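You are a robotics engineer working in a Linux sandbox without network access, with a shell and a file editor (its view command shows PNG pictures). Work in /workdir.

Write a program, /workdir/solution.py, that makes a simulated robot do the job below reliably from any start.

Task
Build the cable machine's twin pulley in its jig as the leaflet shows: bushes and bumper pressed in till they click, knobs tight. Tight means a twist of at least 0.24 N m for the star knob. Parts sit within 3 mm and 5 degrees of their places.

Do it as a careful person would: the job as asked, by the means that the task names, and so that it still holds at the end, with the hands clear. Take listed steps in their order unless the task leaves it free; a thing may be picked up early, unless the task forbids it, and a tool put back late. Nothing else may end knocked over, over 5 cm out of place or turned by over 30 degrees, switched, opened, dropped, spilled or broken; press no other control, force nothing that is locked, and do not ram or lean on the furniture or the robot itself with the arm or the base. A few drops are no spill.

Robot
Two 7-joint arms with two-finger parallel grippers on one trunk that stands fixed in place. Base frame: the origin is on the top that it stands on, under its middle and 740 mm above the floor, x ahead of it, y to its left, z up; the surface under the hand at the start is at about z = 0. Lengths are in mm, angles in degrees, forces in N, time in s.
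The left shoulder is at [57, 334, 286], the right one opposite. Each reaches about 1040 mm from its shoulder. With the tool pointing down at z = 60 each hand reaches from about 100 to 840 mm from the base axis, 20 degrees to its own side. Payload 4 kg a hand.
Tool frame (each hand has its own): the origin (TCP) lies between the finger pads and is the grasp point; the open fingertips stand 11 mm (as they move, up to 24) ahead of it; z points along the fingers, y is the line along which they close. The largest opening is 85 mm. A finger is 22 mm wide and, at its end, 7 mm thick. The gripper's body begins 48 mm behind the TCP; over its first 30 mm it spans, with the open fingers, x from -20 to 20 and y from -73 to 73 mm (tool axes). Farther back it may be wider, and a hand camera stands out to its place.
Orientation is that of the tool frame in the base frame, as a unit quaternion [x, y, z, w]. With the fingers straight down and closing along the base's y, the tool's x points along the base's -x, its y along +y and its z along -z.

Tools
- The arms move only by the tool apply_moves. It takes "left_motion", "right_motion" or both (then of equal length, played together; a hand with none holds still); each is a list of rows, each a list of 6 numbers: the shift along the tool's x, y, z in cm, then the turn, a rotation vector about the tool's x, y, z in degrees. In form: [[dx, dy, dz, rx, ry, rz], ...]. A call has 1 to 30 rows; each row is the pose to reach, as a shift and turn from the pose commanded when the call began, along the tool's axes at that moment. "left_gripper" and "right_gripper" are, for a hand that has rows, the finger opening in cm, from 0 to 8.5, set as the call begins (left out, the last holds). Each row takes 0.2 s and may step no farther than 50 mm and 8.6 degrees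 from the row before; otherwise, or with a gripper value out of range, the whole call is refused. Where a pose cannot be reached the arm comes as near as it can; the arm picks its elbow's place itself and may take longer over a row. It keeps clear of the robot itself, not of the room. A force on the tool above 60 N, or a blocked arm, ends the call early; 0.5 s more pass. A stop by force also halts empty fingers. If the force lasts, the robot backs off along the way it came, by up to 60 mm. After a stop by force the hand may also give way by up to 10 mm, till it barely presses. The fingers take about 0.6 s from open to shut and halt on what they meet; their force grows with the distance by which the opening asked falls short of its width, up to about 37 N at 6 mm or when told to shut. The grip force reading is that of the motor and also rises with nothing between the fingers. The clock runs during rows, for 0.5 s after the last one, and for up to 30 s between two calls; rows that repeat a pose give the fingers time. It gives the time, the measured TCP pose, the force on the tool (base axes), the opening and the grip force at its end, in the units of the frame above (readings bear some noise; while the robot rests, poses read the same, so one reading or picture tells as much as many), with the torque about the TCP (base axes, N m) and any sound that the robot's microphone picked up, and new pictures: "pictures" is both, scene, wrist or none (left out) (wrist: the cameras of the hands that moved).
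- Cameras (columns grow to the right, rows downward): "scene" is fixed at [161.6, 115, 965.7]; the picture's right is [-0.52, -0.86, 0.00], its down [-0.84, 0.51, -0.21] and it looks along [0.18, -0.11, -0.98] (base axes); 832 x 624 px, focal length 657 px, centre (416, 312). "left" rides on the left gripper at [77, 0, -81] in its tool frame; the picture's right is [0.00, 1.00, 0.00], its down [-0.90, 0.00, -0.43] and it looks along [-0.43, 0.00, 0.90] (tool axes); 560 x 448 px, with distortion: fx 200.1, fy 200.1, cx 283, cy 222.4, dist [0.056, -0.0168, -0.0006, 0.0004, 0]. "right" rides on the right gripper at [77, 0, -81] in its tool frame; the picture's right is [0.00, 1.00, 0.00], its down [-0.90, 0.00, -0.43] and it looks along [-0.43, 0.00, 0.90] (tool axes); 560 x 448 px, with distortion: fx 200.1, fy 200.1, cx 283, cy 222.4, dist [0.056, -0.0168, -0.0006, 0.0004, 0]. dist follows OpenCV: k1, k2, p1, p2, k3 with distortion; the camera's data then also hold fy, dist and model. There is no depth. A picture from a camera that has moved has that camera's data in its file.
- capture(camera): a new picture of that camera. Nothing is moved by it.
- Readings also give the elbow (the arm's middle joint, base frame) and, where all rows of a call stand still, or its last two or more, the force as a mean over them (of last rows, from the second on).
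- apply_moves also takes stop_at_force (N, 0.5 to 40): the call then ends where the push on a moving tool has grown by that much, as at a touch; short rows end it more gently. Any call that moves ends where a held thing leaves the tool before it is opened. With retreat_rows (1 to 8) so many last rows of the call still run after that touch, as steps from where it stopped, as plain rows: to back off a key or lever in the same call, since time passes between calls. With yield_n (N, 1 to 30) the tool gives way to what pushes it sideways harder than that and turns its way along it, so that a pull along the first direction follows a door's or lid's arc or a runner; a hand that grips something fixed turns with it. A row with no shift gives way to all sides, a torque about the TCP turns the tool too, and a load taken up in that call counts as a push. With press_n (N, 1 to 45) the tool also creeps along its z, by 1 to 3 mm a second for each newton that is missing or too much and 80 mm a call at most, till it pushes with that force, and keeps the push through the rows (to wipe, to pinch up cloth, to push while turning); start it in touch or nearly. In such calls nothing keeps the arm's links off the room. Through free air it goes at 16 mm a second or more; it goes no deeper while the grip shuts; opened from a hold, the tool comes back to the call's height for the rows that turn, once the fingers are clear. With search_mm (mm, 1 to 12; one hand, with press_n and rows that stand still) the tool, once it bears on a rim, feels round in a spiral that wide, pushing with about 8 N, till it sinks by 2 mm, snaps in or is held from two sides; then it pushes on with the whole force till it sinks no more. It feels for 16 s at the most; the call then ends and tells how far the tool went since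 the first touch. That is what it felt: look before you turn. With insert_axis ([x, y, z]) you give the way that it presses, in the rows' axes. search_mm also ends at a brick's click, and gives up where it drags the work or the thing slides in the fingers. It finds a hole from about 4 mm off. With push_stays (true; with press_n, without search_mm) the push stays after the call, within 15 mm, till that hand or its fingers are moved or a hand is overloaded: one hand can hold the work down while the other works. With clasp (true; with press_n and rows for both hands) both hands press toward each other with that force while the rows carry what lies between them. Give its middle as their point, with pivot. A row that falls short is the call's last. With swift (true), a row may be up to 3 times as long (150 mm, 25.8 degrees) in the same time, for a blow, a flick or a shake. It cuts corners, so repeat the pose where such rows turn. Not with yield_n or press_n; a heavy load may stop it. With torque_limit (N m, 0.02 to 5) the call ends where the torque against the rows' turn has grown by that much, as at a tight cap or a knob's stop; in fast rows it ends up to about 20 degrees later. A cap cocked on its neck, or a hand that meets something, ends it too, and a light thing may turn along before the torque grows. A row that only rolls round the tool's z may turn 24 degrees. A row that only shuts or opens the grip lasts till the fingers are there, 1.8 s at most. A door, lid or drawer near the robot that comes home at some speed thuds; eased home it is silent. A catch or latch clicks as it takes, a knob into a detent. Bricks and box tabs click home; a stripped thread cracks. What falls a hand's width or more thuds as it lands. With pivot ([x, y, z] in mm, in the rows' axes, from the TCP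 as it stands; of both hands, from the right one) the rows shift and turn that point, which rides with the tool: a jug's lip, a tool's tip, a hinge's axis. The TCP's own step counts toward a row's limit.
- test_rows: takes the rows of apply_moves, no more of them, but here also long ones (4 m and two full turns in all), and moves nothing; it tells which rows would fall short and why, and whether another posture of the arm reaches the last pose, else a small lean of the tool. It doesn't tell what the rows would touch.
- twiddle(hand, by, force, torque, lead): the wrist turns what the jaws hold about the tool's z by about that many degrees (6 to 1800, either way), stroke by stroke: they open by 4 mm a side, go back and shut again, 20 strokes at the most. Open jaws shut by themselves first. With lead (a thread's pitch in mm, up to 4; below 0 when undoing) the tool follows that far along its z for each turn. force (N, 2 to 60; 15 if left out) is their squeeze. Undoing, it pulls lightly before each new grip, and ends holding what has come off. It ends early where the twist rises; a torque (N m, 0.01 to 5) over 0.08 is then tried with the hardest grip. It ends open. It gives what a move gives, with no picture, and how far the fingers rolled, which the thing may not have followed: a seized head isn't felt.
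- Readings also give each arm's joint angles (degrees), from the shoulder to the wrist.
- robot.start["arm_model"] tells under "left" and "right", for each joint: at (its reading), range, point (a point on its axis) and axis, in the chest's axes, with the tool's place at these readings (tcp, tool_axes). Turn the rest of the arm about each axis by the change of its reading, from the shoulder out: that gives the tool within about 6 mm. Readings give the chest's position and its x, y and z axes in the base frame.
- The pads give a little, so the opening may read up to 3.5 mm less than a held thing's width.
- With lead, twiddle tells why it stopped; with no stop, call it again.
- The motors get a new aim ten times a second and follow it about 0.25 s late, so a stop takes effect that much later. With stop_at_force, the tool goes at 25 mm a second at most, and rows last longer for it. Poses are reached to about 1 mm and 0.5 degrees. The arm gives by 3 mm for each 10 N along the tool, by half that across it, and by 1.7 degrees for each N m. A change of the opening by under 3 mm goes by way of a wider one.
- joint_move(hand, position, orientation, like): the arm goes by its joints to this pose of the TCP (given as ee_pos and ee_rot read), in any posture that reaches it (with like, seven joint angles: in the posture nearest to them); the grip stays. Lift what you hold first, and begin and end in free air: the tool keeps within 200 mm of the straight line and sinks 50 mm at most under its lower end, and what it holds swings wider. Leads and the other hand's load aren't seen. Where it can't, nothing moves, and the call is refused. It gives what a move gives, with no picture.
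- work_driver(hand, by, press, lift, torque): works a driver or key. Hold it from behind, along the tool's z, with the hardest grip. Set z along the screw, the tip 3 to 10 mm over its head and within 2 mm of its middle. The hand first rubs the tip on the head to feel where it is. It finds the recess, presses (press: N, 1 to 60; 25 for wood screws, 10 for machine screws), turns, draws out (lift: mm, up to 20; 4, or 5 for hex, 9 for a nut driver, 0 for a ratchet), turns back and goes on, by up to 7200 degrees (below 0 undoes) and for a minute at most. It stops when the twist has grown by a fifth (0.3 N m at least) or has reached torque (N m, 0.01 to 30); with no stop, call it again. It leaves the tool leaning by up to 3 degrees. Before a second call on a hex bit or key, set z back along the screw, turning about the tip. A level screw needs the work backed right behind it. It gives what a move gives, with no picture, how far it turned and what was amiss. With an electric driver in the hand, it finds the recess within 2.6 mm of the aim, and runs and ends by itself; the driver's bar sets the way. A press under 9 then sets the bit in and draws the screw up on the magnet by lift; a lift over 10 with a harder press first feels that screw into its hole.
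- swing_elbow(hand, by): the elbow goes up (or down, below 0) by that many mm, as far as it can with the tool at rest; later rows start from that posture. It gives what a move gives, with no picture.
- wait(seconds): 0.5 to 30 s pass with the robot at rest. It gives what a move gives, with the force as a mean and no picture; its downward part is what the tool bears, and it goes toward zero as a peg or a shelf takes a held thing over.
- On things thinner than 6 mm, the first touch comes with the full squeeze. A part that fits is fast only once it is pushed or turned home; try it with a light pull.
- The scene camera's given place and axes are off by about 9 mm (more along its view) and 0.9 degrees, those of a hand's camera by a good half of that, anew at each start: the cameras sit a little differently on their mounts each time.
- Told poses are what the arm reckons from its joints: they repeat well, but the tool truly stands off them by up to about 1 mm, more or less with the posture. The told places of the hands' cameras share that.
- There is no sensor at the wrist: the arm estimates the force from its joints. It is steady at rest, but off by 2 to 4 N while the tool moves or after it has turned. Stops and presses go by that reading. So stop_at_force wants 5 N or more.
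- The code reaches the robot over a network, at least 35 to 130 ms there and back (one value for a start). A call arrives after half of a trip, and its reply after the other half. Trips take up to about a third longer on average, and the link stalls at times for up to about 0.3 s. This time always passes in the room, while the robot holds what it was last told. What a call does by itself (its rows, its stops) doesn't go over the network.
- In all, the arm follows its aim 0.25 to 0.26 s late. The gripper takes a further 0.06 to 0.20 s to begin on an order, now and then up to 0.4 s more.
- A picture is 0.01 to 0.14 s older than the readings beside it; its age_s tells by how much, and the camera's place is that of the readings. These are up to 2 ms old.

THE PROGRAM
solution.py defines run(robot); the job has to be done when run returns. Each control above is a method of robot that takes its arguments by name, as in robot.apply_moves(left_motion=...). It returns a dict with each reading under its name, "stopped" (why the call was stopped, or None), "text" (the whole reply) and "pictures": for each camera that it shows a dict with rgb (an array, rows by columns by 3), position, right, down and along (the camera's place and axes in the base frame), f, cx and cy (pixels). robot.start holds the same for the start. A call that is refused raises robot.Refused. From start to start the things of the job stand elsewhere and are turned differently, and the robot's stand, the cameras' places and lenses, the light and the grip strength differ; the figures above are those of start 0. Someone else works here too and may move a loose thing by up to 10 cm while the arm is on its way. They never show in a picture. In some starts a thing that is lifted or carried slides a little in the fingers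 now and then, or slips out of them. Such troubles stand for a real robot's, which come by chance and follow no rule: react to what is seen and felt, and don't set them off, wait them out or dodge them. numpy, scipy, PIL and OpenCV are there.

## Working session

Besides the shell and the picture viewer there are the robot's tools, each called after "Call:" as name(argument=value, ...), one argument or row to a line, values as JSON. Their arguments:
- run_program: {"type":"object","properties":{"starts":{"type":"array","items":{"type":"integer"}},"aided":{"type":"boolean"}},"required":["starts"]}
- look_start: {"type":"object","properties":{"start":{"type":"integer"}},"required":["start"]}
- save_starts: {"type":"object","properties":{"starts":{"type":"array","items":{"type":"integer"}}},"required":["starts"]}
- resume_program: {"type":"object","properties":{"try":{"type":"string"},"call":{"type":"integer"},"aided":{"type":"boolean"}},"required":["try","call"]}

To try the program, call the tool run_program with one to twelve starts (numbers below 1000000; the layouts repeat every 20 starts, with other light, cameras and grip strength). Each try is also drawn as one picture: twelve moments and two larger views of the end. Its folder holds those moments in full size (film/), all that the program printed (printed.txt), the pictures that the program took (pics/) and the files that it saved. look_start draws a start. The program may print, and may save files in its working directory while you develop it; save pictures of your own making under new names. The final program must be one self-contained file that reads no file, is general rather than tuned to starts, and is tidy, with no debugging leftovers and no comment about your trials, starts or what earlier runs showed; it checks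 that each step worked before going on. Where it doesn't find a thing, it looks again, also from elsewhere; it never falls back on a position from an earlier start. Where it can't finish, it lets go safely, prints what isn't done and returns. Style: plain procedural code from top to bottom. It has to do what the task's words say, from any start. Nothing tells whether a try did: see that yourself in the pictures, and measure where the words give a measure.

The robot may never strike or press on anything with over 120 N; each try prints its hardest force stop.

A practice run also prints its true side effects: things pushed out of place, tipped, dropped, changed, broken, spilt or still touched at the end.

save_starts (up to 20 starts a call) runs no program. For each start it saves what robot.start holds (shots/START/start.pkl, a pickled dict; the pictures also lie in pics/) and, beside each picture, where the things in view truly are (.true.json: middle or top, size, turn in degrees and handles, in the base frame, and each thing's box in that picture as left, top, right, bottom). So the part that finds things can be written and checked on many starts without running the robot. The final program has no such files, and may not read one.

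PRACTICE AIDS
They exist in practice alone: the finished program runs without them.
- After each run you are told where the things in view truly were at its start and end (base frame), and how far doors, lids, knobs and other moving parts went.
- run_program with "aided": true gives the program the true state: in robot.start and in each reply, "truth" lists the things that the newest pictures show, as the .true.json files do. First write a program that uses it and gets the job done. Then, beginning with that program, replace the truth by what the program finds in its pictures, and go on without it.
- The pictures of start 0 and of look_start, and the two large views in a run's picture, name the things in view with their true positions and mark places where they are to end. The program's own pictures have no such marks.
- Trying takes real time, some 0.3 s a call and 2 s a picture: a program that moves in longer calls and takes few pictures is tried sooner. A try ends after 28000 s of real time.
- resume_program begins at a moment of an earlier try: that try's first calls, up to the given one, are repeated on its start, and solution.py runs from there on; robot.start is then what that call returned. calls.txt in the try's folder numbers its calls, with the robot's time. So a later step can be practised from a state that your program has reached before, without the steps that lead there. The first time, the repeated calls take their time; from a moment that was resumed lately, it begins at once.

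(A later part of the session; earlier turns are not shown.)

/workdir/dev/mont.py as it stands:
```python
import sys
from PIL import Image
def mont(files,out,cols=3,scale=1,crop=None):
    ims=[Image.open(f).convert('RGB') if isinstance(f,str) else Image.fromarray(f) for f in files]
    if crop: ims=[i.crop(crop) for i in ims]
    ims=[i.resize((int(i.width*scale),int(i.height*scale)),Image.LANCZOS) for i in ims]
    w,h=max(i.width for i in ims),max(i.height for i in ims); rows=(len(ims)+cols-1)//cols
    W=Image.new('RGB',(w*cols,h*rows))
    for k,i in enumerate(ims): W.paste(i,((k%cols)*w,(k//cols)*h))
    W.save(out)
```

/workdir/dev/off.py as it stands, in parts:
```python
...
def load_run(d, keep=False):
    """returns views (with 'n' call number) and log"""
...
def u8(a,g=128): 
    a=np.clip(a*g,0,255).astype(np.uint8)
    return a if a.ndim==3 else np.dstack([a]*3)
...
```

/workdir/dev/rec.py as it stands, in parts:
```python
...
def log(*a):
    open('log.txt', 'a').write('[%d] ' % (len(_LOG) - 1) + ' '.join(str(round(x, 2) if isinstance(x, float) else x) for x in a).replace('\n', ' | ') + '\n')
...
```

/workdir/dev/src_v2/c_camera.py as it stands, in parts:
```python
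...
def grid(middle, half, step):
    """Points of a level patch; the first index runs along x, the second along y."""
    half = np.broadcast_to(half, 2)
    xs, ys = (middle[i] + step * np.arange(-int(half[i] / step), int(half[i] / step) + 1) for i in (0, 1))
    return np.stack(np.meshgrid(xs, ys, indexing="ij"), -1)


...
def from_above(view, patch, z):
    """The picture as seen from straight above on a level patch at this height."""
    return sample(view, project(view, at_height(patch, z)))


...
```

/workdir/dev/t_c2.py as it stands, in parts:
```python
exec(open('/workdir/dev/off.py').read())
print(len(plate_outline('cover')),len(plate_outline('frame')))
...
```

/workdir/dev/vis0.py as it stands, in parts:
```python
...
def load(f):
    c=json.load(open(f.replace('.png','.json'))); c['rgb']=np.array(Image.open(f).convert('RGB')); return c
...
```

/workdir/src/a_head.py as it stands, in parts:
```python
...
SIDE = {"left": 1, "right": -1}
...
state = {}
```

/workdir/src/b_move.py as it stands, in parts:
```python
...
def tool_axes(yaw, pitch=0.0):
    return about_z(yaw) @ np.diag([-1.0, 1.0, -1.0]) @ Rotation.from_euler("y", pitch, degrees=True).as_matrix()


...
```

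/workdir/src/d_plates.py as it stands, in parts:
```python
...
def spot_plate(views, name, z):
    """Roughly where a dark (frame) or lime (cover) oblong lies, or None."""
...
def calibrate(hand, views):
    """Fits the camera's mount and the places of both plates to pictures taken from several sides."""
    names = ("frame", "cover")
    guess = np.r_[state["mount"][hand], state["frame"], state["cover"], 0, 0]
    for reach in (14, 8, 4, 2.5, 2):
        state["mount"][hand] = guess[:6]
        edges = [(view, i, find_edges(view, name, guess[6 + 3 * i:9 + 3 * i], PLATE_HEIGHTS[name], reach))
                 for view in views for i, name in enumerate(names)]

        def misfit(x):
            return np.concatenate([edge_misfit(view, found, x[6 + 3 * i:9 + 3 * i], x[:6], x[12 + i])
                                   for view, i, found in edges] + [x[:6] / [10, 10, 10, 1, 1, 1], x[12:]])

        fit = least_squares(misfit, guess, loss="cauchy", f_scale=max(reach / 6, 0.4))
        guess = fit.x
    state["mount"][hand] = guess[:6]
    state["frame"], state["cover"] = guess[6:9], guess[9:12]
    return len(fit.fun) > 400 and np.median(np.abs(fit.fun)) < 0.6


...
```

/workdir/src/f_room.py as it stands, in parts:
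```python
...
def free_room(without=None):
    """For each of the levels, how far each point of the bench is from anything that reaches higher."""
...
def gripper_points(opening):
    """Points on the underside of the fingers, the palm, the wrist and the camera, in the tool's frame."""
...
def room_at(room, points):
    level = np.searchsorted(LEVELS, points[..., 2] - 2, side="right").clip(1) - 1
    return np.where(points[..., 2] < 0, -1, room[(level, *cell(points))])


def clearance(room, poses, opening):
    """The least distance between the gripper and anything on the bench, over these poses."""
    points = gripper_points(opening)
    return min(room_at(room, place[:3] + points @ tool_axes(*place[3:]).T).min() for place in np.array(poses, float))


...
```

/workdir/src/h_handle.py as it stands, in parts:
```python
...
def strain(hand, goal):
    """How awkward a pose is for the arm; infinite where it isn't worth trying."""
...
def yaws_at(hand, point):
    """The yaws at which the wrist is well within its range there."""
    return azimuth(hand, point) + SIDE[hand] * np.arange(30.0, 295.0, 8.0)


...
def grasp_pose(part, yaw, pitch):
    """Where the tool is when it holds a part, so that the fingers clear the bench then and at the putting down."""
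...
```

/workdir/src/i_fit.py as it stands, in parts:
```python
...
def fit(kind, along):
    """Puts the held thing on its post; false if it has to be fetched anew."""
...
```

Call:
run_program(
  starts=[20,21,22,23,24,25,26,27,28,29],
)

```text
start 20: the program ran to its end; ended at 1054 s after 583 calls; force stops 0; side effects: none; picture: runs/018_start20/film.png
truly, at the start (base frame, mm): short spacer middle [439.0, -18.0, 5.0], turned 80.0 degrees; pulley wheel middle [275.0, 264.0, 10.0], turned 68.0 degrees; cable guard middle [419.0, 192.0, 20.0], turned 159.0 degrees; short spacer middle [284.0, 61.0, 5.0], turned -29.0 degrees; pulley wheel middle [290.0, -236.0, 10.0], turned 27.0 degrees; cable guard middle [202.0, -302.0, 20.0], turned -155.0 degrees; long spacer middle [513.0, -135.0, 20.0], turned 155.0 degrees; cover plate middle [491.0, 7.0, 15.0], turned -90.0 degrees; brass bush middle [250.0, -68.0, 14.0], turned -29.0 degrees; star knob middle [303.0, 158.0, 9.0], turned 142.0 degrees; brass bush middle [479.0, -245.0, 14.0], turned -62.0 degrees; star knob middle [167.0, 256.0, 9.0], turned -53.0 degrees; rubber bumper middle [233.0, 94.0, 9.0], turned 171.0 degrees; locker eight key middle [464.0, 390.0, 6.0], turned -92.0 degrees; pulley frame middle [376.0, 10.0, 38.0], turned -90.0 degrees; locker six key middle [464.0, 454.0, 6.0], turned -100.0 degrees
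truly, at the end (base frame, mm): pulley wheel middle [377.0, 56.0, 30.0], turned 66.0 degrees; cable guard middle [376.0, -81.0, 29.0], turned 161.0 degrees; pulley wheel middle [376.0, -36.0, 30.0], turned 23.0 degrees; cover plate middle [377.0, 10.0, 51.0], turned -90.0 degrees; star knob middle [376.0, -36.0, 63.0], turned 91.0 degrees; star knob middle [376.0, 56.0, 63.0], turned -82.0 degrees; rubber bumper middle [376.0, 10.0, 64.0], turned 172.0 degrees; tap lever middle [323.0, -360.0, 9.0], turned -90.0 degrees; tap bonnet middle [246.0, -360.0, 21.0], turned -90.0 degrees; locker ten key middle [374.0, 390.0, 6.0], turned -85.0 degrees; locker thirteen key middle [284.0, 390.0, 6.0], turned -86.0 degrees; worn valve middle [406.0, -420.0, 24.0], turned -90.0 degrees; valve spring middle [326.0, -420.0, 11.0], turned -90.0 degrees; pulley frame middle [376.0, 10.0, 38.0], turned -90.0 degrees; locker eight key middle [464.0, 390.0, 6.0], turned -92.0 degrees; new valve middle [246.0, -420.0, 24.0], turned -90.0 degrees

start 21: the program ran to its end; ended at 1092 s after 573 calls; force stops 0; side effects: none; picture: runs/018_start21/film.png
truly, at the start (base frame, mm): short spacer middle [313.0, -152.0, 5.0], turned 169.0 degrees; pulley wheel middle [429.0, 185.0, 10.0], turned 156.0 degrees; cable guard middle [134.0, 200.0, 20.0], turned 122.0 degrees; short spacer middle [248.0, 11.0, 5.0], turned 56.0 degrees; pulley wheel middle [168.0, 14.0, 10.0], turned 29.0 degrees; long spacer middle [361.0, 192.0, 20.0], turned -121.0 degrees; cover plate middle [436.0, 10.0, 15.0], turned -90.0 degrees; brass bush middle [204.0, 229.0, 14.0], turned 176.0 degrees; star knob middle [185.0, 164.0, 9.0], turned -108.0 degrees; brass bush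 middle [220.0, -216.0, 14.0], turned 144.0 degrees; star knob middle [392.0, -184.0, 9.0], turned 66.0 degrees; rubber bumper middle [194.0, -126.0, 9.0], turned -79.0 degrees; pulley leaflet middle [628.0, 67.0, 133.0], turned -90.0 degrees; pulley frame middle [326.0, 10.0, 38.0], turned -90.0 degrees; locker eight key middle [414.0, 390.0, 6.0], turned -92.0 degrees; locker ten key middle [324.0, 390.0, 6.0], turned -85.0 degrees
truly, at the end (base frame, mm): pulley wheel middle [326.0, 57.0, 30.0], turned 134.0 degrees; cable guard middle [326.0, 102.0, 29.0], turned 125.0 degrees; pulley wheel middle [326.0, -36.0, 30.0], turned 33.0 degrees; cable guard middle [326.0, -80.0, 29.0], turned -153.0 degrees; cover plate middle [325.0, 11.0, 51.0], turned -90.0 degrees; star knob middle [326.0, 56.0, 63.0], turned -149.0 degrees; star knob middle [326.0, -36.0, 63.0], turned 33.0 degrees; rubber bumper middle [326.0, 10.0, 64.0], turned -80.0 degrees; tap lever middle [273.0, -360.0, 9.0], turned -90.0 degrees; worn valve middle [356.0, -420.0, 24.0], turned -90.0 degrees; tap bonnet middle [196.0, -360.0, 21.0], turned -90.0 degrees; pulley frame middle [326.0, 10.0, 38.0], turned -90.0 degrees; pulley leaflet middle [628.0, 67.0, 133.0], turned -90.0 degrees; valve spring middle [276.0, -420.0, 11.0], turned -90.0 degrees; tap leaflet middle [515.0, -510.0, 133.0], turned -90.0 degrees; new valve middle [196.0, -420.0, 24.0], turned -90.0 degrees

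start 22: the program ran to its end; ended at 230 s after 139 calls; force stops 6, the hardest at 68 N; side effects: none; picture: runs/018_start22/film.png
truly, at the start (base frame, mm): short spacer middle [311.0, 173.0, 5.0], turned 92.0 degrees; pulley wheel middle [182.0, 269.0, 10.0], turned -37.0 degrees; cable guard middle [336.0, -66.0, 20.0], turned -46.0 degrees; short spacer middle [332.0, 23.0, 5.0], turned -14.0 degrees; pulley wheel middle [226.0, -237.0, 10.0], turned 44.0 degrees; cable guard middle [180.0, -160.0, 20.0], turned 67.0 degrees; long spacer middle [368.0, -245.0, 20.0], turned 55.0 degrees; cover plate middle [386.0, -40.0, 15.0], turned -90.0 degrees; brass bush middle [258.0, 156.0, 14.0], turned -150.0 degrees; star knob middle [159.0, 144.0, 9.0], turned -52.0 degrees; brass bush middle [144.0, -280.0, 14.0], turned 162.0 degrees; star knob middle [136.0, -80.0, 9.0], turned -124.0 degrees; rubber bumper middle [398.0, -187.0, 9.0], turned -34.0 degrees; pulley leaflet middle [561.0, -62.0, 133.0], turned -92.0 degrees; locker eight key middle [364.0, 340.0, 6.0], turned -92.0 degrees; pulley frame middle [276.0, -40.0, 38.0], turned -90.0 degrees
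truly, at the end (base frame, mm): short spacer middle [290.0, 70.0, 15.0], turned 134.0 degrees; pulley wheel middle [182.0, 269.0, 10.0], turned -37.0 degrees; cable guard middle [336.0, -66.0, 20.0], turned -46.0 degrees; short spacer middle [275.0, -86.0, 15.0], turned -105.0 degrees; pulley wheel middle [226.0, -237.0, 10.0], turned 44.0 degrees; cable guard middle [180.0, -160.0, 20.0], turned 67.0 degrees; long spacer middle [368.0, -245.0, 20.0], turned 55.0 degrees; cover plate middle [386.0, -40.0, 15.0], turned -90.0 degrees; brass bush middle [258.0, 156.0, 14.0], turned -150.0 degrees; star knob middle [159.0, 144.0, 9.0], turned -52.0 degrees; brass bush middle [144.0, -280.0, 14.0], turned 162.0 degrees; star knob middle [136.0, -80.0, 9.0], turned -124.0 degrees; rubber bumper middle [398.0, -187.0, 9.0], turned -34.0 degrees; pulley leaflet middle [561.0, -62.0, 133.0], turned -92.0 degrees; locker eight key middle [364.0, 340.0, 6.0], turned -92.0 degrees; locker ten key middle [274.0, 340.0, 6.0], turned -85.0 degrees
Stopped: row 1 steps farther than a row can; nothing moved.
Not fitted: short spacer, wheel, wheel, bush, bush, long spacer, guard, guard, cover, knob, knob, bumper.

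start 23: the program ran to its end; ended at 1303 s after 660 calls; force stops 0; side effects: none; picture: runs/018_start23/film.png
truly, at the start (base frame, mm): short spacer middle [236.0, -56.0, 5.0], turned -31.0 degrees; pulley wheel middle [149.0, 254.0, 10.0], turned -78.0 degrees; cable guard middle [348.0, 284.0, 20.0], turned -83.0 degrees; short spacer middle [103.0, -172.0, 5.0], turned 166.0 degrees; pulley wheel middle [401.0, -135.0, 10.0], turned -146.0 degrees; cable guard middle [537.0, -106.0, 20.0], turned 40.0 degrees; long spacer middle [199.0, 113.0, 20.0], turned -68.0 degrees; cover plate middle [486.0, 60.0, 15.0], turned -90.0 degrees; brass bush middle [254.0, 203.0, 14.0], turned 2.0 degrees; star knob middle [460.0, 230.0, 9.0], turned -173.0 degrees; brass bush middle [263.0, -121.0, 14.0], turned -153.0 degrees; star knob middle [296.0, 61.0, 9.0], turned -81.0 degrees; rubber bumper middle [425.0, -235.0, 9.0], turned 132.0 degrees; pulley leaflet middle [640.0, 159.0, 133.0], turned -91.0 degrees; tap lever middle [323.0, -310.0, 9.0], turned -90.0 degrees; pulley frame middle [376.0, 60.0, 38.0], turned -90.0 degrees
truly, at the end (base frame, mm): pulley wheel middle [377.0, 106.0, 30.0], turned -95.0 degrees; pulley wheel middle [376.0, 14.0, 30.0], turned -144.0 degrees; cable guard middle [376.0, -31.0, 29.0], turned 12.0 degrees; cover plate middle [376.0, 59.0, 51.0], turned -91.0 degrees; star knob middle [376.0, 106.0, 63.0], turned 147.0 degrees; star knob middle [376.0, 14.0, 63.0], turned -51.0 degrees; rubber bumper middle [376.0, 60.0, 64.0], turned 106.0 degrees; tap lever middle [323.0, -310.0, 9.0], turned -90.0 degrees; tap bonnet middle [246.0, -310.0, 21.0], turned -90.0 degrees; worn valve middle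 [406.0, -370.0, 24.0], turned -90.0 degrees; valve spring middle [326.0, -370.0, 11.0], turned -90.0 degrees; pulley frame middle [376.0, 60.0, 38.0], turned -90.0 degrees; pulley leaflet middle [640.0, 159.0, 133.0], turned -91.0 degrees; new valve middle [246.0, -370.0, 24.0], turned -90.0 degrees; tap leaflet middle [565.0, -460.0, 133.0], turned -90.0 degrees; locker ten key middle [374.0, 440.0, 6.0], turned -85.0 degrees

start 24: the program ran to its end; ended at 1208 s after 660 calls; force stops 0; side effects: none; picture: runs/018_start24/film.png
truly, at the start (base frame, mm): short spacer middle [238.0, 59.0, 5.0], turned 116.0 degrees; pulley wheel middle [79.0, 186.0, 10.0], turned 133.0 degrees; cable guard middle [202.0, 298.0, 20.0], turned 164.0 degrees; short spacer middle [318.0, -176.0, 5.0], turned -56.0 degrees; pulley wheel middle [245.0, -157.0, 10.0], turned 24.0 degrees; cable guard middle [501.0, -100.0, 20.0], turned 98.0 degrees; long spacer middle [423.0, -173.0, 20.0], turned 38.0 degrees; cover plate middle [486.0, 60.0, 15.0], turned -90.0 degrees; brass bush middle [282.0, -14.0, 14.0], turned -59.0 degrees; star knob middle [451.0, 252.0, 9.0], turned -31.0 degrees; brass bush middle [238.0, 141.0, 14.0], turned -143.0 degrees; star knob middle [464.0, 199.0, 9.0], turned 178.0 degrees; rubber bumper middle [294.0, 193.0, 9.0], turned 120.0 degrees; locker eight key middle [464.0, 440.0, 6.0], turned -92.0 degrees; pulley leaflet middle [653.0, 20.0, 133.0], turned -86.0 degrees; pulley frame middle [376.0, 60.0, 38.0], turned -90.0 degrees
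truly, at the end (base frame, mm): pulley wheel middle [376.0, 106.0, 30.0], turned 132.0 degrees; pulley wheel middle [376.0, 14.0, 30.0], turned 25.0 degrees; cover plate middle [376.0, 59.0, 51.0], turned -91.0 degrees; star knob middle [376.0, 106.0, 63.0], turned -93.0 degrees; star knob middle [376.0, 14.0, 63.0], turned 138.0 degrees; rubber bumper middle [376.0, 60.0, 64.0], turned 123.0 degrees; tap lever middle [323.0, -310.0, 9.0], turned -90.0 degrees; tap bonnet middle [246.0, -310.0, 21.0], turned -90.0 degrees; worn valve middle [406.0, -370.0, 24.0], turned -90.0 degrees; pulley frame middle [376.0, 60.0, 38.0], turned -90.0 degrees; valve spring middle [326.0, -370.0, 11.0], turned -90.0 degrees; new valve middle [246.0, -370.0, 24.0], turned -90.0 degrees; tap leaflet middle [565.0, -460.0, 133.0], turned -90.0 degrees; locker ten key middle [374.0, 440.0, 6.0], turned -85.0 degrees; locker thirteen key middle [284.0, 440.0, 6.0], turned -86.0 degrees; locker eight key middle [464.0, 440.0, 6.0], turned -92.0 degrees

start 25: the program ran to its end; ended at 1222 s after 715 calls; force stops 0; side effects: none; picture: runs/018_start25/film.png
truly, at the start (base frame, mm): short spacer middle [232.0, 31.0, 5.0], turned 113.0 degrees; pulley wheel middle [332.0, 204.0, 10.0], turned -77.0 degrees; cable guard middle [68.0, 217.0, 20.0], turned 89.0 degrees; short spacer middle [161.0, -18.0, 5.0], turned 127.0 degrees; pulley wheel middle [287.0, -269.0, 10.0], turned 128.0 degrees; cable guard middle [393.0, 105.0, 20.0], turned -168.0 degrees; long spacer middle [450.0, 135.0, 20.0], turned -174.0 degrees; cover plate middle [436.0, -40.0, 15.0], turned -90.0 degrees; brass bush middle [170.0, 89.0, 14.0], turned -102.0 degrees; star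 knob middle [428.0, 247.0, 9.0], turned 154.0 degrees; brass bush middle [208.0, -325.0, 14.0], turned 170.0 degrees; star knob middle [234.0, 89.0, 9.0], turned -20.0 degrees; rubber bumper middle [392.0, -237.0, 9.0], turned -168.0 degrees; pulley frame middle [326.0, -40.0, 38.0], turned -90.0 degrees; pulley leaflet middle [623.0, 11.0, 133.0], turned -90.0 degrees; locker eight key middle [414.0, 340.0, 6.0], turned -92.0 degrees
truly, at the end (base frame, mm): pulley wheel middle [327.0, 6.0, 30.0], turned -81.0 degrees; cable guard middle [326.0, 51.0, 29.0], turned 165.0 degrees; pulley wheel middle [326.0, -86.0, 30.0], turned 132.0 degrees; cover plate middle [326.0, -41.0, 51.0], turned -90.0 degrees; star knob middle [326.0, 6.0, 63.0], turned 108.0 degrees; star knob middle [326.0, -86.0, 63.0], turned -57.0 degrees; rubber bumper middle [326.0, -40.0, 64.0], turned -163.0 degrees; locker eight key middle [414.0, 340.0, 6.0], turned -92.0 degrees; pulley frame middle [326.0, -40.0, 38.0], turned -90.0 degrees; tap lever middle [273.0, -410.0, 9.0], turned -90.0 degrees; tap bonnet middle [196.0, -410.0, 21.0], turned -90.0 degrees; worn valve middle [356.0, -470.0, 24.0], turned -90.0 degrees; pulley leaflet middle [623.0, 11.0, 133.0], turned -90.0 degrees; valve spring middle [276.0, -470.0, 11.0], turned -90.0 degrees

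start 26: the program ran to its end; ended at 1146 s after 679 calls; force stops 0; side effects: none; picture: runs/018_start26/film.png
truly, at the start (base frame, mm): pulley wheel middle [455.0, 86.0, 10.0], turned -122.0 degrees; cable guard middle [325.0, -118.0, 20.0], turned 132.0 degrees; short spacer middle [239.0, 13.0, 5.0], turned -151.0 degrees; pulley wheel middle [242.0, -382.0, 10.0], turned -137.0 degrees; cable guard middle [385.0, -340.0, 20.0], turned -92.0 degrees; long spacer middle [520.0, 55.0, 20.0], turned -59.0 degrees; cover plate middle [486.0, -140.0, 15.0], turned -90.0 degrees; brass bush middle [358.0, 59.0, 14.0], turned 51.0 degrees; star knob middle [302.0, 124.0, 9.0], turned -129.0 degrees; brass bush middle [320.0, -337.0, 14.0], turned -175.0 degrees; star knob middle [497.0, -315.0, 9.0], turned -51.0 degrees; rubber bumper middle [273.0, -113.0, 9.0], turned 37.0 degrees; pulley frame middle [376.0, -140.0, 38.0], turned -90.0 degrees; locker ten key middle [374.0, 240.0, 6.0], turned -85.0 degrees; locker eight key middle [464.0, 240.0, 6.0], turned -92.0 degrees; locker five key middle [374.0, 305.0, 6.0], turned -97.0 degrees
truly, at the end (base frame, mm): pulley wheel middle [376.0, -94.0, 30.0], turned -117.0 degrees; pulley wheel middle [376.0, -186.0, 30.0], turned -170.0 degrees; cable guard middle [375.0, -231.0, 29.0], turned -94.0 degrees; cover plate middle [375.0, -140.0, 51.0], turned -90.0 degrees; star knob middle [376.0, -94.0, 63.0], turned -174.0 degrees; star knob middle [376.0, -186.0, 63.0], turned -63.0 degrees; rubber bumper middle [376.0, -140.0, 64.0], turned 33.0 degrees; pulley frame middle [376.0, -140.0, 38.0], turned -90.0 degrees; locker ten key middle [374.0, 240.0, 6.0], turned -85.0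 degrees; locker thirteen key middle [284.0, 240.0, 6.0], turned -86.0 degrees; locker five key middle [374.0, 305.0, 6.0], turned -97.0 degrees; locker one key middle [284.0, 306.0, 6.0], turned -79.0 degrees; locker eight key middle [464.0, 240.0, 6.0], turned -92.0 degrees; locker six key middle [464.0, 304.0, 6.0], turned -100.0 degrees; pulley leaflet middle [669.0, -116.0, 133.0], turned -94.0 degrees

start 27: the program ran to its end; ended at 456 s after 332 calls; force stops 0; side effects: none; picture: runs/018_start27/film.png
truly, at the start (base frame, mm): short spacer middle [249.0, 161.0, 5.0], turned 140.0 degrees; pulley wheel middle [425.0, 131.0, 10.0], turned 130.0 degrees; cable guard middle [89.0, -10.0, 20.0], turned -56.0 degrees; short spacer middle [433.0, -126.0, 5.0], turned 99.0 degrees; pulley wheel middle [146.0, -417.0, 10.0], turned 118.0 degrees; cable guard middle [406.0, -341.0, 20.0], turned 118.0 degrees; long spacer middle [426.0, -181.0, 20.0], turned 101.0 degrees; cover plate middle [486.0, -140.0, 15.0], turned -90.0 degrees; brass bush middle [331.0, 88.0, 14.0], turned 87.0 degrees; star knob middle [463.0, 44.0, 9.0], turned -56.0 degrees; brass bush middle [252.0, -322.0, 14.0], turned -88.0 degrees; star knob middle [427.0, -417.0, 9.0], turned 44.0 degrees; rubber bumper middle [305.0, -308.0, 9.0], turned 83.0 degrees; scrap tray middle [266.0, -785.0, 13.0], turned -90.0 degrees; valve spring middle [326.0, -570.0, 11.0], turned -90.0 degrees; new valve middle [246.0, -570.0, 24.0], turned -90.0 degrees
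truly, at the end (base frame, mm): short spacer middle [376.0, -94.0, 15.0], turned 139.0 degrees; pulley wheel middle [376.0, -186.0, 30.0], turned 131.0 degrees; cable guard middle [89.0, -10.0, 20.0], turned -56.0 degrees; pulley wheel middle [376.0, -93.0, 30.0], turned -1.0 degrees; cable guard middle [376.0, -230.0, 30.0], turned 115.0 degrees; long spacer middle [376.0, -139.0, 30.0], turned -166.0 degrees; cover plate middle [486.0, -140.0, 15.0], turned -90.0 degrees; brass bush middle [376.0, -93.0, 35.0], turned 93.0 degrees; star knob middle [463.0, 44.0, 9.0], turned -56.0 degrees; brass bush middle [376.0, -186.0, 35.0], turned -91.0 degrees; star knob middle [427.0, -417.0, 9.0], turned 44.0 degrees; rubber bumper middle [305.0, -308.0, 9.0], turned 83.0 degrees; locker ten key middle [374.0, 240.0, 6.0], turned -85.0 degrees; pulley frame middle [376.0, -139.0, 38.0], turned -90.0 degrees; locker thirteen key middle [284.0, 240.0, 6.0], turned -86.0 degrees; locker five key middle [374.0, 305.0, 6.0], turned -97.0 degrees
Stopped: no way to reach the guard.
Not fitted: guard, cover, knob, knob, bumper.

start 28: the program ran to its end; ended at 1080 s after 586 calls; force stops 0; side effects: none; picture: runs/018_start28/film.png
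truly, at the start (base frame, mm): short spacer middle [442.0, 149.0, 5.0], turned 67.0 degrees; pulley wheel middle [315.0, 293.0, 10.0], turned 108.0 degrees; cable guard middle [135.0, 236.0, 20.0], turned 177.0 degrees; short spacer middle [229.0, -78.0, 5.0], turned 133.0 degrees; pulley wheel middle [308.0, -202.0, 10.0], turned -163.0 degrees; cable guard middle [177.0, -37.0, 20.0], turned 57.0 degrees; long spacer middle [422.0, -207.0, 20.0], turned -60.0 degrees; cover plate middle [436.0, 10.0, 15.0], turned -90.0 degrees; brass bush middle [187.0, 199.0, 14.0], turned -152.0 degrees; star knob middle [413.0, 253.0, 9.0], turned -47.0 degrees; brass bush middle [161.0, -143.0, 14.0], turned -63.0 degrees; star knob middle [249.0, 34.0, 9.0], turned -143.0 degrees; rubber bumper middle [426.0, -154.0, 9.0], turned -47.0 degrees; pulley leaflet middle [608.0, -29.0, 133.0], turned -86.0 degrees; pulley frame middle [326.0, 10.0, 38.0], turned -90.0 degrees; locker eight key middle [414.0, 390.0, 6.0], turned -92.0 degrees
truly, at the end (base frame, mm): pulley wheel middle [326.0, 56.0, 30.0], turned 106.0 degrees; pulley wheel middle [326.0, -36.0, 30.0], turned -167.0 degrees; long spacer middle [326.0, 10.0, 29.0], turned -14.0 degrees; cover plate middle [326.0, 11.0, 51.0], turned -91.0 degrees; star knob middle [326.0, 56.0, 63.0], turned -80.0 degrees; star knob middle [326.0, -36.0, 63.0], turned 107.0 degrees; rubber bumper middle [326.0, 10.0, 64.0], turned -45.0 degrees; tap lever middle [273.0, -360.0, 9.0], turned -90.0 degrees; locker ten key middle [324.0, 390.0, 6.0], turned -85.0 degrees; locker eight key middle [414.0, 390.0, 6.0], turned -92.0 degrees; worn valve middle [356.0, -420.0, 24.0], turned -90.0 degrees; tap bonnet middle [196.0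, -360.0, 21.0], turned -90.0 degrees; pulley frame middle [326.0, 10.0, 38.0], turned -90.0 degrees; locker thirteen key middle [234.0, 390.0, 6.0], turned -86.0 degrees; valve spring middle [276.0, -420.0, 11.0], turned -90.0 degrees; pulley leaflet middle [608.0, -29.0, 133.0], turned -86.0 degrees

start 29: the program ran to its end; ended at 61 s after 32 calls; force stops 0; side effects: none; picture: runs/018_start29/film.png
truly, at the start (base frame, mm): short spacer middle [398.0, 14.0, 5.0], turned 117.0 degrees; pulley wheel middle [323.0, 119.0, 10.0], turned 130.0 degrees; cable guard middle [191.0, -57.0, 20.0], turned -15.0 degrees; short spacer middle [103.0, -38.0, 5.0], turned -111.0 degrees; pulley wheel middle [383.0, -283.0, 10.0], turned -61.0 degrees; cable guard middle [198.0, -362.0, 20.0], turned 61.0 degrees; long spacer middle [335.0, 50.0, 20.0], turned 100.0 degrees; cover plate middle [386.0, -90.0, 15.0], turned -90.0 degrees; brass bush middle [61.0, 75.0, 14.0], turned -170.0 degrees; star knob middle [408.0, 84.0, 9.0], turned -117.0 degrees; brass bush middle [224.0, -252.0, 14.0], turned 171.0 degrees; star knob middle [109.0, -153.0, 9.0], turned -130.0 degrees; rubber bumper middle [250.0, -340.0, 9.0], turned 123.0 degrees; pulley leaflet middle [555.0, -66.0, 133.0], turned -91.0 degrees; locker eight key middle [364.0, 290.0, 6.0], turned -92.0 degrees; pulley frame middle [276.0, -90.0, 38.0], turned -90.0 degrees
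truly, at the end (base frame, mm): short spacer middle [398.0, 14.0, 5.0], turned 117.0 degrees; pulley wheel middle [323.0, 119.0, 10.0], turned 130.0 degrees; cable guard middle [191.0, -57.0, 20.0], turned -15.0 degrees; short spacer middle [103.0, -38.0, 5.0], turned -111.0 degrees; pulley wheel middle [383.0, -283.0, 10.0], turned -61.0 degrees; cable guard middle [198.0, -362.0, 20.0], turned 61.0 degrees; long spacer middle [335.0, 50.0, 20.0], turned 100.0 degrees; cover plate middle [386.0, -90.0, 15.0], turned -90.0 degrees; brass bush middle [61.0, 75.0, 14.0], turned -170.0 degrees; star knob middle [408.0, 84.0, 9.0], turned -117.0 degrees; brass bush middle [224.0, -252.0, 14.0], turned 171.0 degrees; star knob middle [109.0, -153.0, 9.0], turned -130.0 degrees; rubber bumper middle [250.0, -340.0, 9.0], turned 123.0 degrees; locker eight key middle [364.0, 290.0, 6.0], turned -92.0 degrees; pulley leaflet middle [555.0, -66.0, 133.0], turned -91.0 degrees; locker ten key middle [274.0, 290.0, 6.0], turned -85.0 degrees
Stopped: the left camera's pictures don't fit the frame and the cover.
Not fitted: short spacer, short spacer, wheel, wheel, bush, bush, long spacer, guard, guard, cover, knob, knob, bumper.
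```

```bash
cd /workdir; grep -vE "calib|stock" runs/018_start22/log.txt | sed 's/array//g; s/  */ /g' | cut -c1-220
```

```text
[38] ==== short spacer -46.0 67.1
[42] plan left [331.5 23.6 26.5 181.5 0. ] 37 2
[44] look short spacer [331.5 23.6] [332.8 23.3] 0.85
[51] closed 22.1 [333.3 23.4 26.4 181.1 -0. ] [-0.6 -0. 26.4] None
[55] slide 0.5 0.5308298 0.5308298 [276.8 -87. 117.4 90.3 -0.3] [-0.6 -0. 26.4] None
[60] lower 69.5 : the force on the tool changed by as much [ 0.8 -0.1 -9.5 -0.1 0.1] 22.1
[61] slide 0.0 0.5188837 0.5188837 [277.1 -87. 95.9 89.9 0.1] [-0.6 -0. 26.4] None
[62] search 9.4 : it sank and bears again, or is held from [ 0. 0. -69.6 0.2 0.8] 22.1
[66] seen 0.43126795 None
[67] after True
[67] ==== short spacer 46.0 128.9
[69] plan left [310.5 173.6 26.5 69.7 0. ] 37 2
[71] look short spacer [310.5 173.6] [310.9 172.6] 0.65
[78] closed 22.1 [311.1 171.7 26.8 69.6 0.1] [-0.8 0. 26.8] None
[81] STOPPED stopped in row 7 (left hand): the held thing left the tool; the commanded pose is now the measured one
[81] LOST short spacer [276.4 4.5 118.1 90.2 -0. ] time_s: 144.1 | left_ee_pos: [275.8, 4.0, 117.5] | left_ee_rot: [0.708, -0.706, -0.001, 0.001] | left_ft_force: [1.5, 1.4, -1.9] | left_ft_torque: [-0.24, 0.35, -0.04] |
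[90] press -6.0 False [-2.2, 0.0, 1.8]
[92] after False
[107] survey ['short spacer'] [[488.0, -284.0], [527.0, -294.0], [724.0, 414.0], [745.0, 475.0]]
[118] STOPPED stopped in row 24 (left hand): the force on the tool passed its limit at 65 N (the readings are from after the stop); the commanded pose is now the measured one
[121] STOPPED stopped in row 5 (left hand): the force on the tool passed its limit at 62 N (the readings are from after the stop); the commanded pose is now the measured one
[124] STOPPED stopped in row 6 (left hand): the force on the tool passed its limit at 63 N (the readings are from after the stop); the commanded pose is now the measured one
[125] identify [724.3 414.3] [(0.06, 'short spacer', ([0., 0., 1.])), (0.04, 'short spacer', ([-0.2, 1. , 0. ])), (0.04, 'short spacer', ([0.9, 0.3, 0. ])), (0.04, 'short spacer', ([-0.9, 0.5, 0. ]))] [712.3 412.3] None
[130] STOPPED stopped in row 3 (left hand): the force on the tool passed its limit at 60 N (the readings are from after the stop); the commanded pose is now the measured one
[133] STOPPED stopped in row 3 (left hand): the force on the tool passed its limit at 68 N (the readings are from after the stop); the commanded pose is now the measured one
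[136] STOPPED stopped in row 3 (left hand): the force on the tool passed its limit at 60 N (the readings are from after the stop); the commanded pose is now the measured one
```

View /workdir/runs/018_start22/film.png

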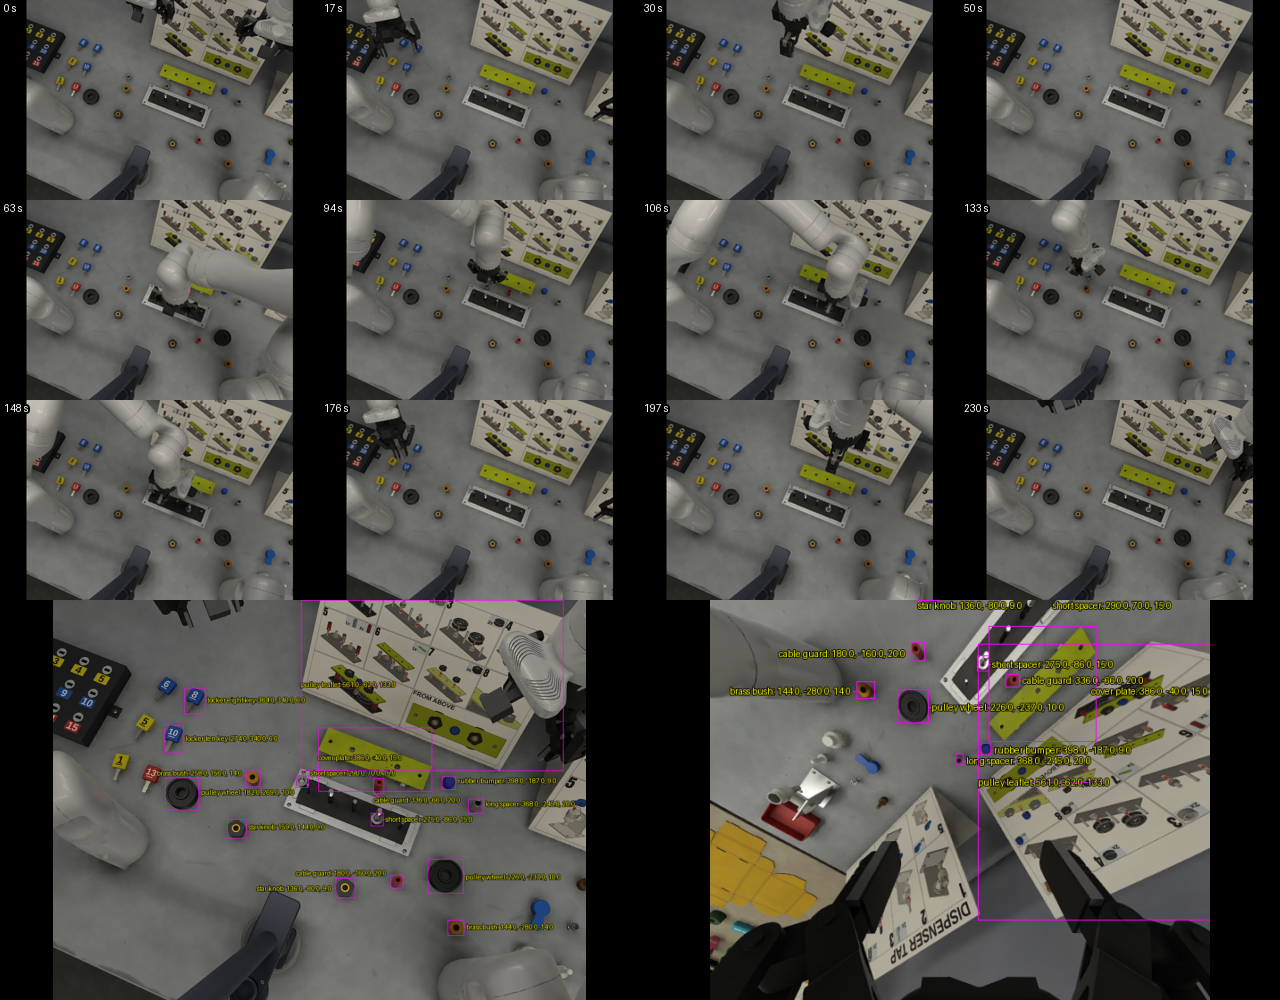

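```bash
cd /workdir && grep -E "LOST|failed|moved|NOT ARR|STOPPED|OUT OF|pop" runs/018_start2[013-9]/log.txt | cut -c1-150; grep stock runs/018_start27/log.txt | cut -c1-600; tail -5 runs/018_start27/log.txt | cut -c1-200; python3 - <<'E'
import pickle
L=pickle.load(open('/workdir/runs/018_start27/log.pkl','rb'))
for i in range(len(L)-40,len(L)):
    if L[i][0]=='test_rows': print(i,L[i][2]['text'][:230].replace('\n',' '))
E
grep -A8 "guard" runs/015_start7/log.txt | grep -E "plan|put down" | cut -c1-150
```

```text
runs/018_start20/log.txt:[145] grasp failed time_s: 205.0 | left_ee_pos: [250.4, -68.4, 33.3] | left_ee_rot: [0.73, -0.683, -0.003, 0.0] | left_ft_for
runs/018_start20/log.txt:[151] moved []
runs/018_start20/log.txt:[240]    STOPPED stopped in row 1 (right hand): the held thing left the tool; the commanded pose is now the measured one
runs/018_start20/log.txt:[580]    STOPPED stopped in row 2 (right hand): the held thing left the tool; the commanded pose is now the measured one
runs/018_start23/log.txt:[128]    STOPPED stopped in row 16 (right hand): the held thing left the tool; the commanded pose is now the measured one
runs/018_start23/log.txt:[128] LOST wheel [254.4  72.  328.8 -87.6   6.7] time_s: 206.6 | left_ee_pos: [340.4, 619.8, 364.9] | left_ee_rot: [0.865, -0
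runs/018_start23/log.txt:[309] LOST guard [346.1 283.5 135.6 -93.3   0.1] time_s: 471.4 | left_ee_pos: [339.8, 619.8, 365.1] | left_ee_rot: [0.865, -0
runs/018_start23/log.txt:[310]    STOPPED stopped in row 2 (right hand): the held thing left the tool; the commanded pose is now the measured one
runs/018_start23/log.txt:[657]    STOPPED stopped in row 2 (right hand): the held thing left the tool; the commanded pose is now the measured one
runs/018_start24/log.txt:[52] LOST short spacer [375.9  13.9 117.6 -90.4  -0.1] time_s: 94.6 | left_ee_pos: [340.2, 620.1, 364.8] | left_ee_rot: [0.86
runs/018_start24/log.txt:[176]    OUT OF REACH apply_moves time_s: 266.2 | left_ee_pos: [340.2, 619.9, 364.9] | left_ee_rot: [0.865, -0.502, 0.002, 0.
runs/018_start24/log.txt:[176] grasp failed time_s: 266.2 | left_ee_pos: [340.2, 619.9, 364.9] | left_ee_rot: [0.865, -0.502, 0.002, 0.001] | left_ft_
runs/018_start24/log.txt:[178]    OUT OF REACH apply_moves time_s: 270.7 | left_ee_pos: [340.2, 619.9, 364.9] | left_ee_rot: [0.865, -0.502, 0.002, 0.
runs/018_start24/log.txt:[179]    OUT OF REACH apply_moves time_s: 271.7 | left_ee_pos: [340.2, 619.9, 364.9] | left_ee_rot: [0.865, -0.502, 0.002, 0.
runs/018_start24/log.txt:[184]    OUT OF REACH apply_moves time_s: 273.0 | left_ee_pos: [340.2, 619.9, 364.9] | left_ee_rot: [0.865, -0.502, 0.002, 0.
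runs/018_start24/log.txt:[189]    OUT OF REACH apply_moves time_s: 274.4 | left_ee_pos: [340.2, 619.9, 364.9] | left_ee_rot: [0.865, -0.502, 0.002, 0.
runs/018_start24/log.txt:[194]    OUT OF REACH apply_moves time_s: 275.8 | left_ee_pos: [340.2, 619.9, 364.9] | left_ee_rot: [0.865, -0.502, 0.002, 0.
runs/018_start24/log.txt:[199]    OUT OF REACH apply_moves time_s: 277.3 | left_ee_pos: [340.2, 619.9, 364.9] | left_ee_rot: [0.865, -0.502, 0.002, 0.
runs/018_start24/log.txt:[204]    OUT OF REACH apply_moves time_s: 278.7 | left_ee_pos: [340.2, 619.9, 364.9] | left_ee_rot: [0.865, -0.502, 0.002, 0.
runs/018_start24/log.txt:[209]    OUT OF REACH apply_moves time_s: 280.1 | left_ee_pos: [340.2, 619.9, 364.9] | left_ee_rot: [0.865, -0.502, 0.002, 0.
runs/018_start24/log.txt:[214]    OUT OF REACH apply_moves time_s: 281.4 | left_ee_pos: [340.2, 619.9, 364.9] | left_ee_rot: [0.865, -0.502, 0.002, 0.
runs/018_start24/log.txt:[657]    STOPPED stopped in row 2 (right hand): the held thing left the tool; the commanded pose is now the measured one
runs/018_start26/log.txt:[676]    STOPPED stopped in row 2 (left hand): the held thing left the tool; the commanded pose is now the measured one
runs/018_start27/log.txt:[70] grasp failed time_s: 131.0 | left_ee_pos: [339.9, 619.8, 364.7] | left_ee_rot: [0.866, -0.499, 0.001, 0.0] | left_ft_for
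runs/018_start27/log.txt:[76] moved [array([202.4, -81.2])]
runs/018_start28/log.txt:[175] grasp failed time_s: 244.3 | left_ee_pos: [340.0, 620.2, 364.9] | left_ee_rot: [0.866, -0.5, 0.001, 0.0] | left_ft_forc
runs/018_start28/log.txt:[181] moved [array([269.9, 218.6])]
runs/018_start28/log.txt:[275]    STOPPED stopped in row 11 (right hand): the held thing left the tool; the commanded pose is now the measured one
runs/018_start28/log.txt:[275] LOST guard [274.   25.  151.5 -88.1   4.3] time_s: 372.6 | left_ee_pos: [339.9, 619.8, 365.0] | left_ee_rot: [0.865, -0
runs/018_start28/log.txt:[583]    STOPPED stopped in row 2 (right hand): the held thing left the tool; the commanded pose is now the measured one
runs/018_start29/log.txt:[22]    OUT OF REACH apply_moves time_s: 29.8 | left_ee_pos: [258.4, 769.6, 224.6] | left_ee_rot: [-0.294, 0.926, -0.071, -0.
[38] stock [] [('bush', [252.0, -321.0]), ('knob', [428.0, -417.0]), ('bush', [332.0, 87.0]), ('wheel', [147.0, -416.0]), ('guard', [405.0, -339.0]), ('knob', [462.0, 43.0]), ('bumper', [304.0, -306.0]), ('guard', [88.0, -11.0]), ('long spacer', [426.0, -180.0]), ('wheel', [424.0, 129.0]), ('short spacer', [249.0, 160.0]), ('short spacer', [432.0, -126.0])]
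[315]   slide -0.5 0.8249469 0.8249469 [ 377.  -229.9  136.4  -89.7   -0.1] [-0.1  0.  44.7] None
[320]   lower 9.7 d): the force on the tool changed by as mu [ -0.   -0.1 -54.3   0.3   0.2] 16.1
[324]   seen 0.5406866 None
[325] after True
[325] ==== guard 91.0 438.9
302 every row is in reach
313 every row is in reach
[40] plan right [ 433.5 -125.4   26.5 -177.     0. ] 37 2
[289] plan right [ 406.5 -339.9   44.7  -87.     0. ] 31.5 2
[313] plan right [105.3 -10.3  39.1  -1.6  55. ] 31.5 2
[333] plan right [186.  -16.   44.7 -90.1   0. ] 31.5 2
```

```bash
cd /workdir && cat > dev/t_cal.py <<'E'
exec(open('/workdir/dev/off.py').read())
import re
src=open('/workdir/src/d_plates.py').read().replace("    return len(fit.fun) > 400","    print(hand,len(fit.fun),np.median(np.abs(fit.fun)).round(2),(np.abs(fit.fun)<1).mean().round(2),guess)\n    return len(fit.fun) > 400")
exec(src)
for d in sys.argv[1:]:
    views,L=load_run(d)
    V=views[:16]
    first=[v for v in V if v['i']<=8][:2]
    state['frame'],state['cover']=spot_plate(V[:2],'frame',10),spot_plate(V[:2],'cover',15)
    print(d,state['frame'],state['cover'])
    calibrate('left',[v for v in V[2:13] if v['hand']=='left'])
    if len(views)>=16: calibrate('right',[v for v in V[2:] if v['hand']=='right'])
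E
python3 dev/t_cal.py runs/018_start2*
```

```text
runs/018_start20 [372.   8.  90.] [484.   4.  90.]
left 1100 0.25 0.94 [  1.14   2.95  -4.36  -0.41   0.23  -0.21 376.95   9.7   89.98 492.37   6.92  89.8   -0.21  -0.59]
right 1066 0.23 0.95 [  2.27   2.31   1.54  -0.44   0.27  -0.4  375.54  11.32  89.99 490.79   8.19  89.76  -0.16  -0.62]
runs/018_start21 [328.   4.  90.] [436.   4.  90.]
left 1123 0.26 0.95 [ -2.41  -2.41   5.39  -0.02   0.25  -0.15 326.11  10.19  90.01 436.2   10.28  90.04  -0.46  -0.67]
right 1130 0.21 0.92 [  1.78  -1.74  -0.5    0.33   0.46  -0.24 324.67   8.56  89.9  434.54   8.15  89.87  -0.55  -0.76]
runs/018_start22 [280. -40.  90.] [388. -36.  90.]
left 1182 0.19 0.96 [ -1.07  -0.53   5.43   0.34  -0.14   0.73 276.46 -39.93  90.03 386.56 -39.69  90.08  -0.25  -0.53]
right 1136 0.2 0.95 [ -3.6   -3.23   8.81  -0.35  -0.1    0.54 275.84 -40.9   89.92 385.99 -40.99  89.94  -0.37  -0.57]
runs/018_start23 [372.  60.  90.] [488.  60.  93.]
left 1037 0.25 0.92 [  3.19  -6.79  13.82   0.43  -0.36  -0.1  376.54  59.53  90.09 487.01  59.81  90.09  -0.34  -0.63]
right 1056 0.21 0.96 [  4.82  -0.52  -1.84  -0.29  -0.26  -0.2  374.88  60.05  90.03 484.9   59.92  90.06  -0.25  -0.66]
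runs/018_start24 [376.  56.  90.] [488.  60.  90.]
left 1067 0.21 0.93 [ -1.05   0.45   4.08  -0.42   0.18   0.02 376.25  59.97  90.09 486.57  60.52  90.04  -0.21  -0.49]
right 1089 0.21 0.97 [ -4.14  -1.41  -5.8   -0.15   0.16  -0.28 375.86  60.36  89.99 486.19  60.61  90.01  -0.33  -0.46]
runs/018_start25 [320. -48.  90.] [428. -48.  90.]
left 1126 0.25 0.9 [  2.55   4.61   8.32   0.01  -0.14  -0.55 325.62 -40.73  90.07 436.29 -40.71  90.12  -0.15  -0.52]
right 1152 0.19 0.96 [  3.73   3.17  -2.94   0.07   0.68  -0.51 326.13 -39.45  89.96 436.27 -39.53  89.95  -0.33  -0.58]
runs/018_start26 [ 380. -140.   90.] [ 488. -140.   90.]
left 1088 0.23 0.92 [   1.8    -1.18   -1.8     0.04   -0.      0.41  376.57 -138.8    90.    486.78 -139.22   90.03   -0.5    -0.69]
right 1093 0.21 0.97 [   2.19    2.87   -1.28    0.32    0.14   -0.34  375.06 -139.26   90.06  485.35 -139.51   89.96   -0.21   -0.63]
runs/018_start27 [ 372. -136.   90.] [ 484. -132.   90.]
left 1071 0.25 0.92 [  -1.32    3.61    3.62    0.03    0.49    0.21  375.97 -140.53   90.1   486.22 -140.42   90.15   -0.44   -0.69]
right 1076 0.22 0.94 [  -1.75    3.04    2.3    -0.17    0.08    0.58  376.49 -138.28   90.07  486.68 -138.64   89.97   -0.28   -0.67]
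runs/018_start28 [328.   8.  90.] [436.   8.  90.]
left 1101 0.33 0.89 [  1.19  -4.19   9.57   0.1   -0.47   0.05 326.38   9.68  90.09 436.79   9.74  90.1   -0.31  -0.7 ]
right 1177 0.21 0.96 [ -4.39  -3.73 -10.95  -0.04   0.23   0.34 325.4   11.05  89.94 435.65  11.15  89.88  -0.34  -0.62]
runs/018_start29 [280. 440. 171.] [ 380. -100.   90.]
left 146 0.09 0.86 [ -12.22   -2.21   -5.61   -0.31    2.82   -2.82  286.89  445.55  183.89  374.56 -100.     90.      1.1     0.  ]
```

```bash
cd /workdir && cat > dev/t27.py <<'E'
exec(open('/workdir/dev/off.py').read())
d='runs/018_start27'
S=pickle.load(open(d+'/state.pkl','rb')); state.update(S)
part=[p for p in state['loose'] if p['kind']=='guard'][0]; print(part,[(p['kind'],p['place']) for p in state['loose']])
room=free_room(part)
for hand in SIDE:
  for pitch in (28,42,55,65,75):
    r=[(round(float(clearance(room,[grasp_pose(part,y,pitch)],23.5)),1),round(y),round(strain(hand,grasp_pose(part,y,pitch)),1)) for y in yaws_at(hand,part['place'])]
    print(hand,pitch,sorted(r)[::-1][:3])
g=grasp_pose(part,0,55); P=g[:3]+gripper_points(23.5)@tool_axes(*g[3:]).T; c=room_at(room,P); print(g,[(P[i].round(),c[i]) for i in np.argsort(c)[:4]])
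im=np.dstack([state['leaflets']/268*255, state['clutter']*200, (room[0]<0)*200]).astype(np.uint8)
views,L=load_run(d); state.update(S)
patch=grid((90,0),(130,130),0.5)
ims=[u8(from_above(v,patch,20)[0])[::-1,::-1] for v in views[2:4]]
m=cv2.resize(im[15:146,255:386][::-1,::-1],(521,521),interpolation=0)
views29,_=load_run('runs/018_start29')
top=np.hstack([m]+ims); bot=np.hstack([v['rgb'] for v in views29[:2]]); bot=cv2.resize(bot,(top.shape[1],int(448*top.shape[1]/1120)))
Image.fromarray(np.vstack([top,bot])).save('v/m.png')
E
python3 dev/t27.py 2>&1 | sed 's/array//g; s/  */ /g; s/np.float[0-9]*//g' | cut -c1-250
```

```text
{'kind': 'guard', 'place': ([ 88.5 , -10.78]), 'axis': ([0., 0., 1.])} [('knob', ([ 427.5 , -417.28])), ('knob', ([462. , 43.22])), ('bumper', ([ 304.5 , -306.28])), ('guard', ([ 88.5 , -10.78]))]
left 28 [(-1.0, 209, (7.5)), (-1.0, 201, (7.2)), (-1.0, 193, (6.9))]
left 42 [(-1.0, 209, (9.2)), (-1.0, 201, (9.0)), (-1.0, 193, (8.7))]
left 55 [(1.0, 1, (9.8)), (1.0, -7, (10.1)), (-1.0, 209, (10.8))]
left 65 [(5.0, 1, (11.1)), (3.0, -7, (11.4)), (1.0, 9, (10.8))]
left 75 [(7.0, 1, (12.3)), (5.4, -7, (12.6)), (5.0, 9, (12.1))]
right 28 [(-1.0, 54, (8.3)), (-1.0, 46, (8.0)), (-1.0, 38, (7.8))]
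right 42 [(-1.0, 54, (10.1)), (-1.0, 46, (9.8)), (-1.0, 38, (9.5))]
right 55 [(1.0, -2, (9.8)), (-1.0, 54, (11.7)), (-1.0, 46, (11.4))]
right 65 [(5.0, -2, (11.1)), (3.0, 6, (11.3)), (3.0, -10, (10.8))]
right 75 [(7.0, -2, (12.3)), (5.0, 6, (12.6)), (5.0, -10, (12.1))]
[105.32 -10.78 39.1 0. 55. ] [(([ 79., -23., 34.]), (3.0)), (([79., 1., 34.]), (3.0)), (([79., 5., 34.]), (3.0)), (([79., 8., 34.]), (3.0))]
```

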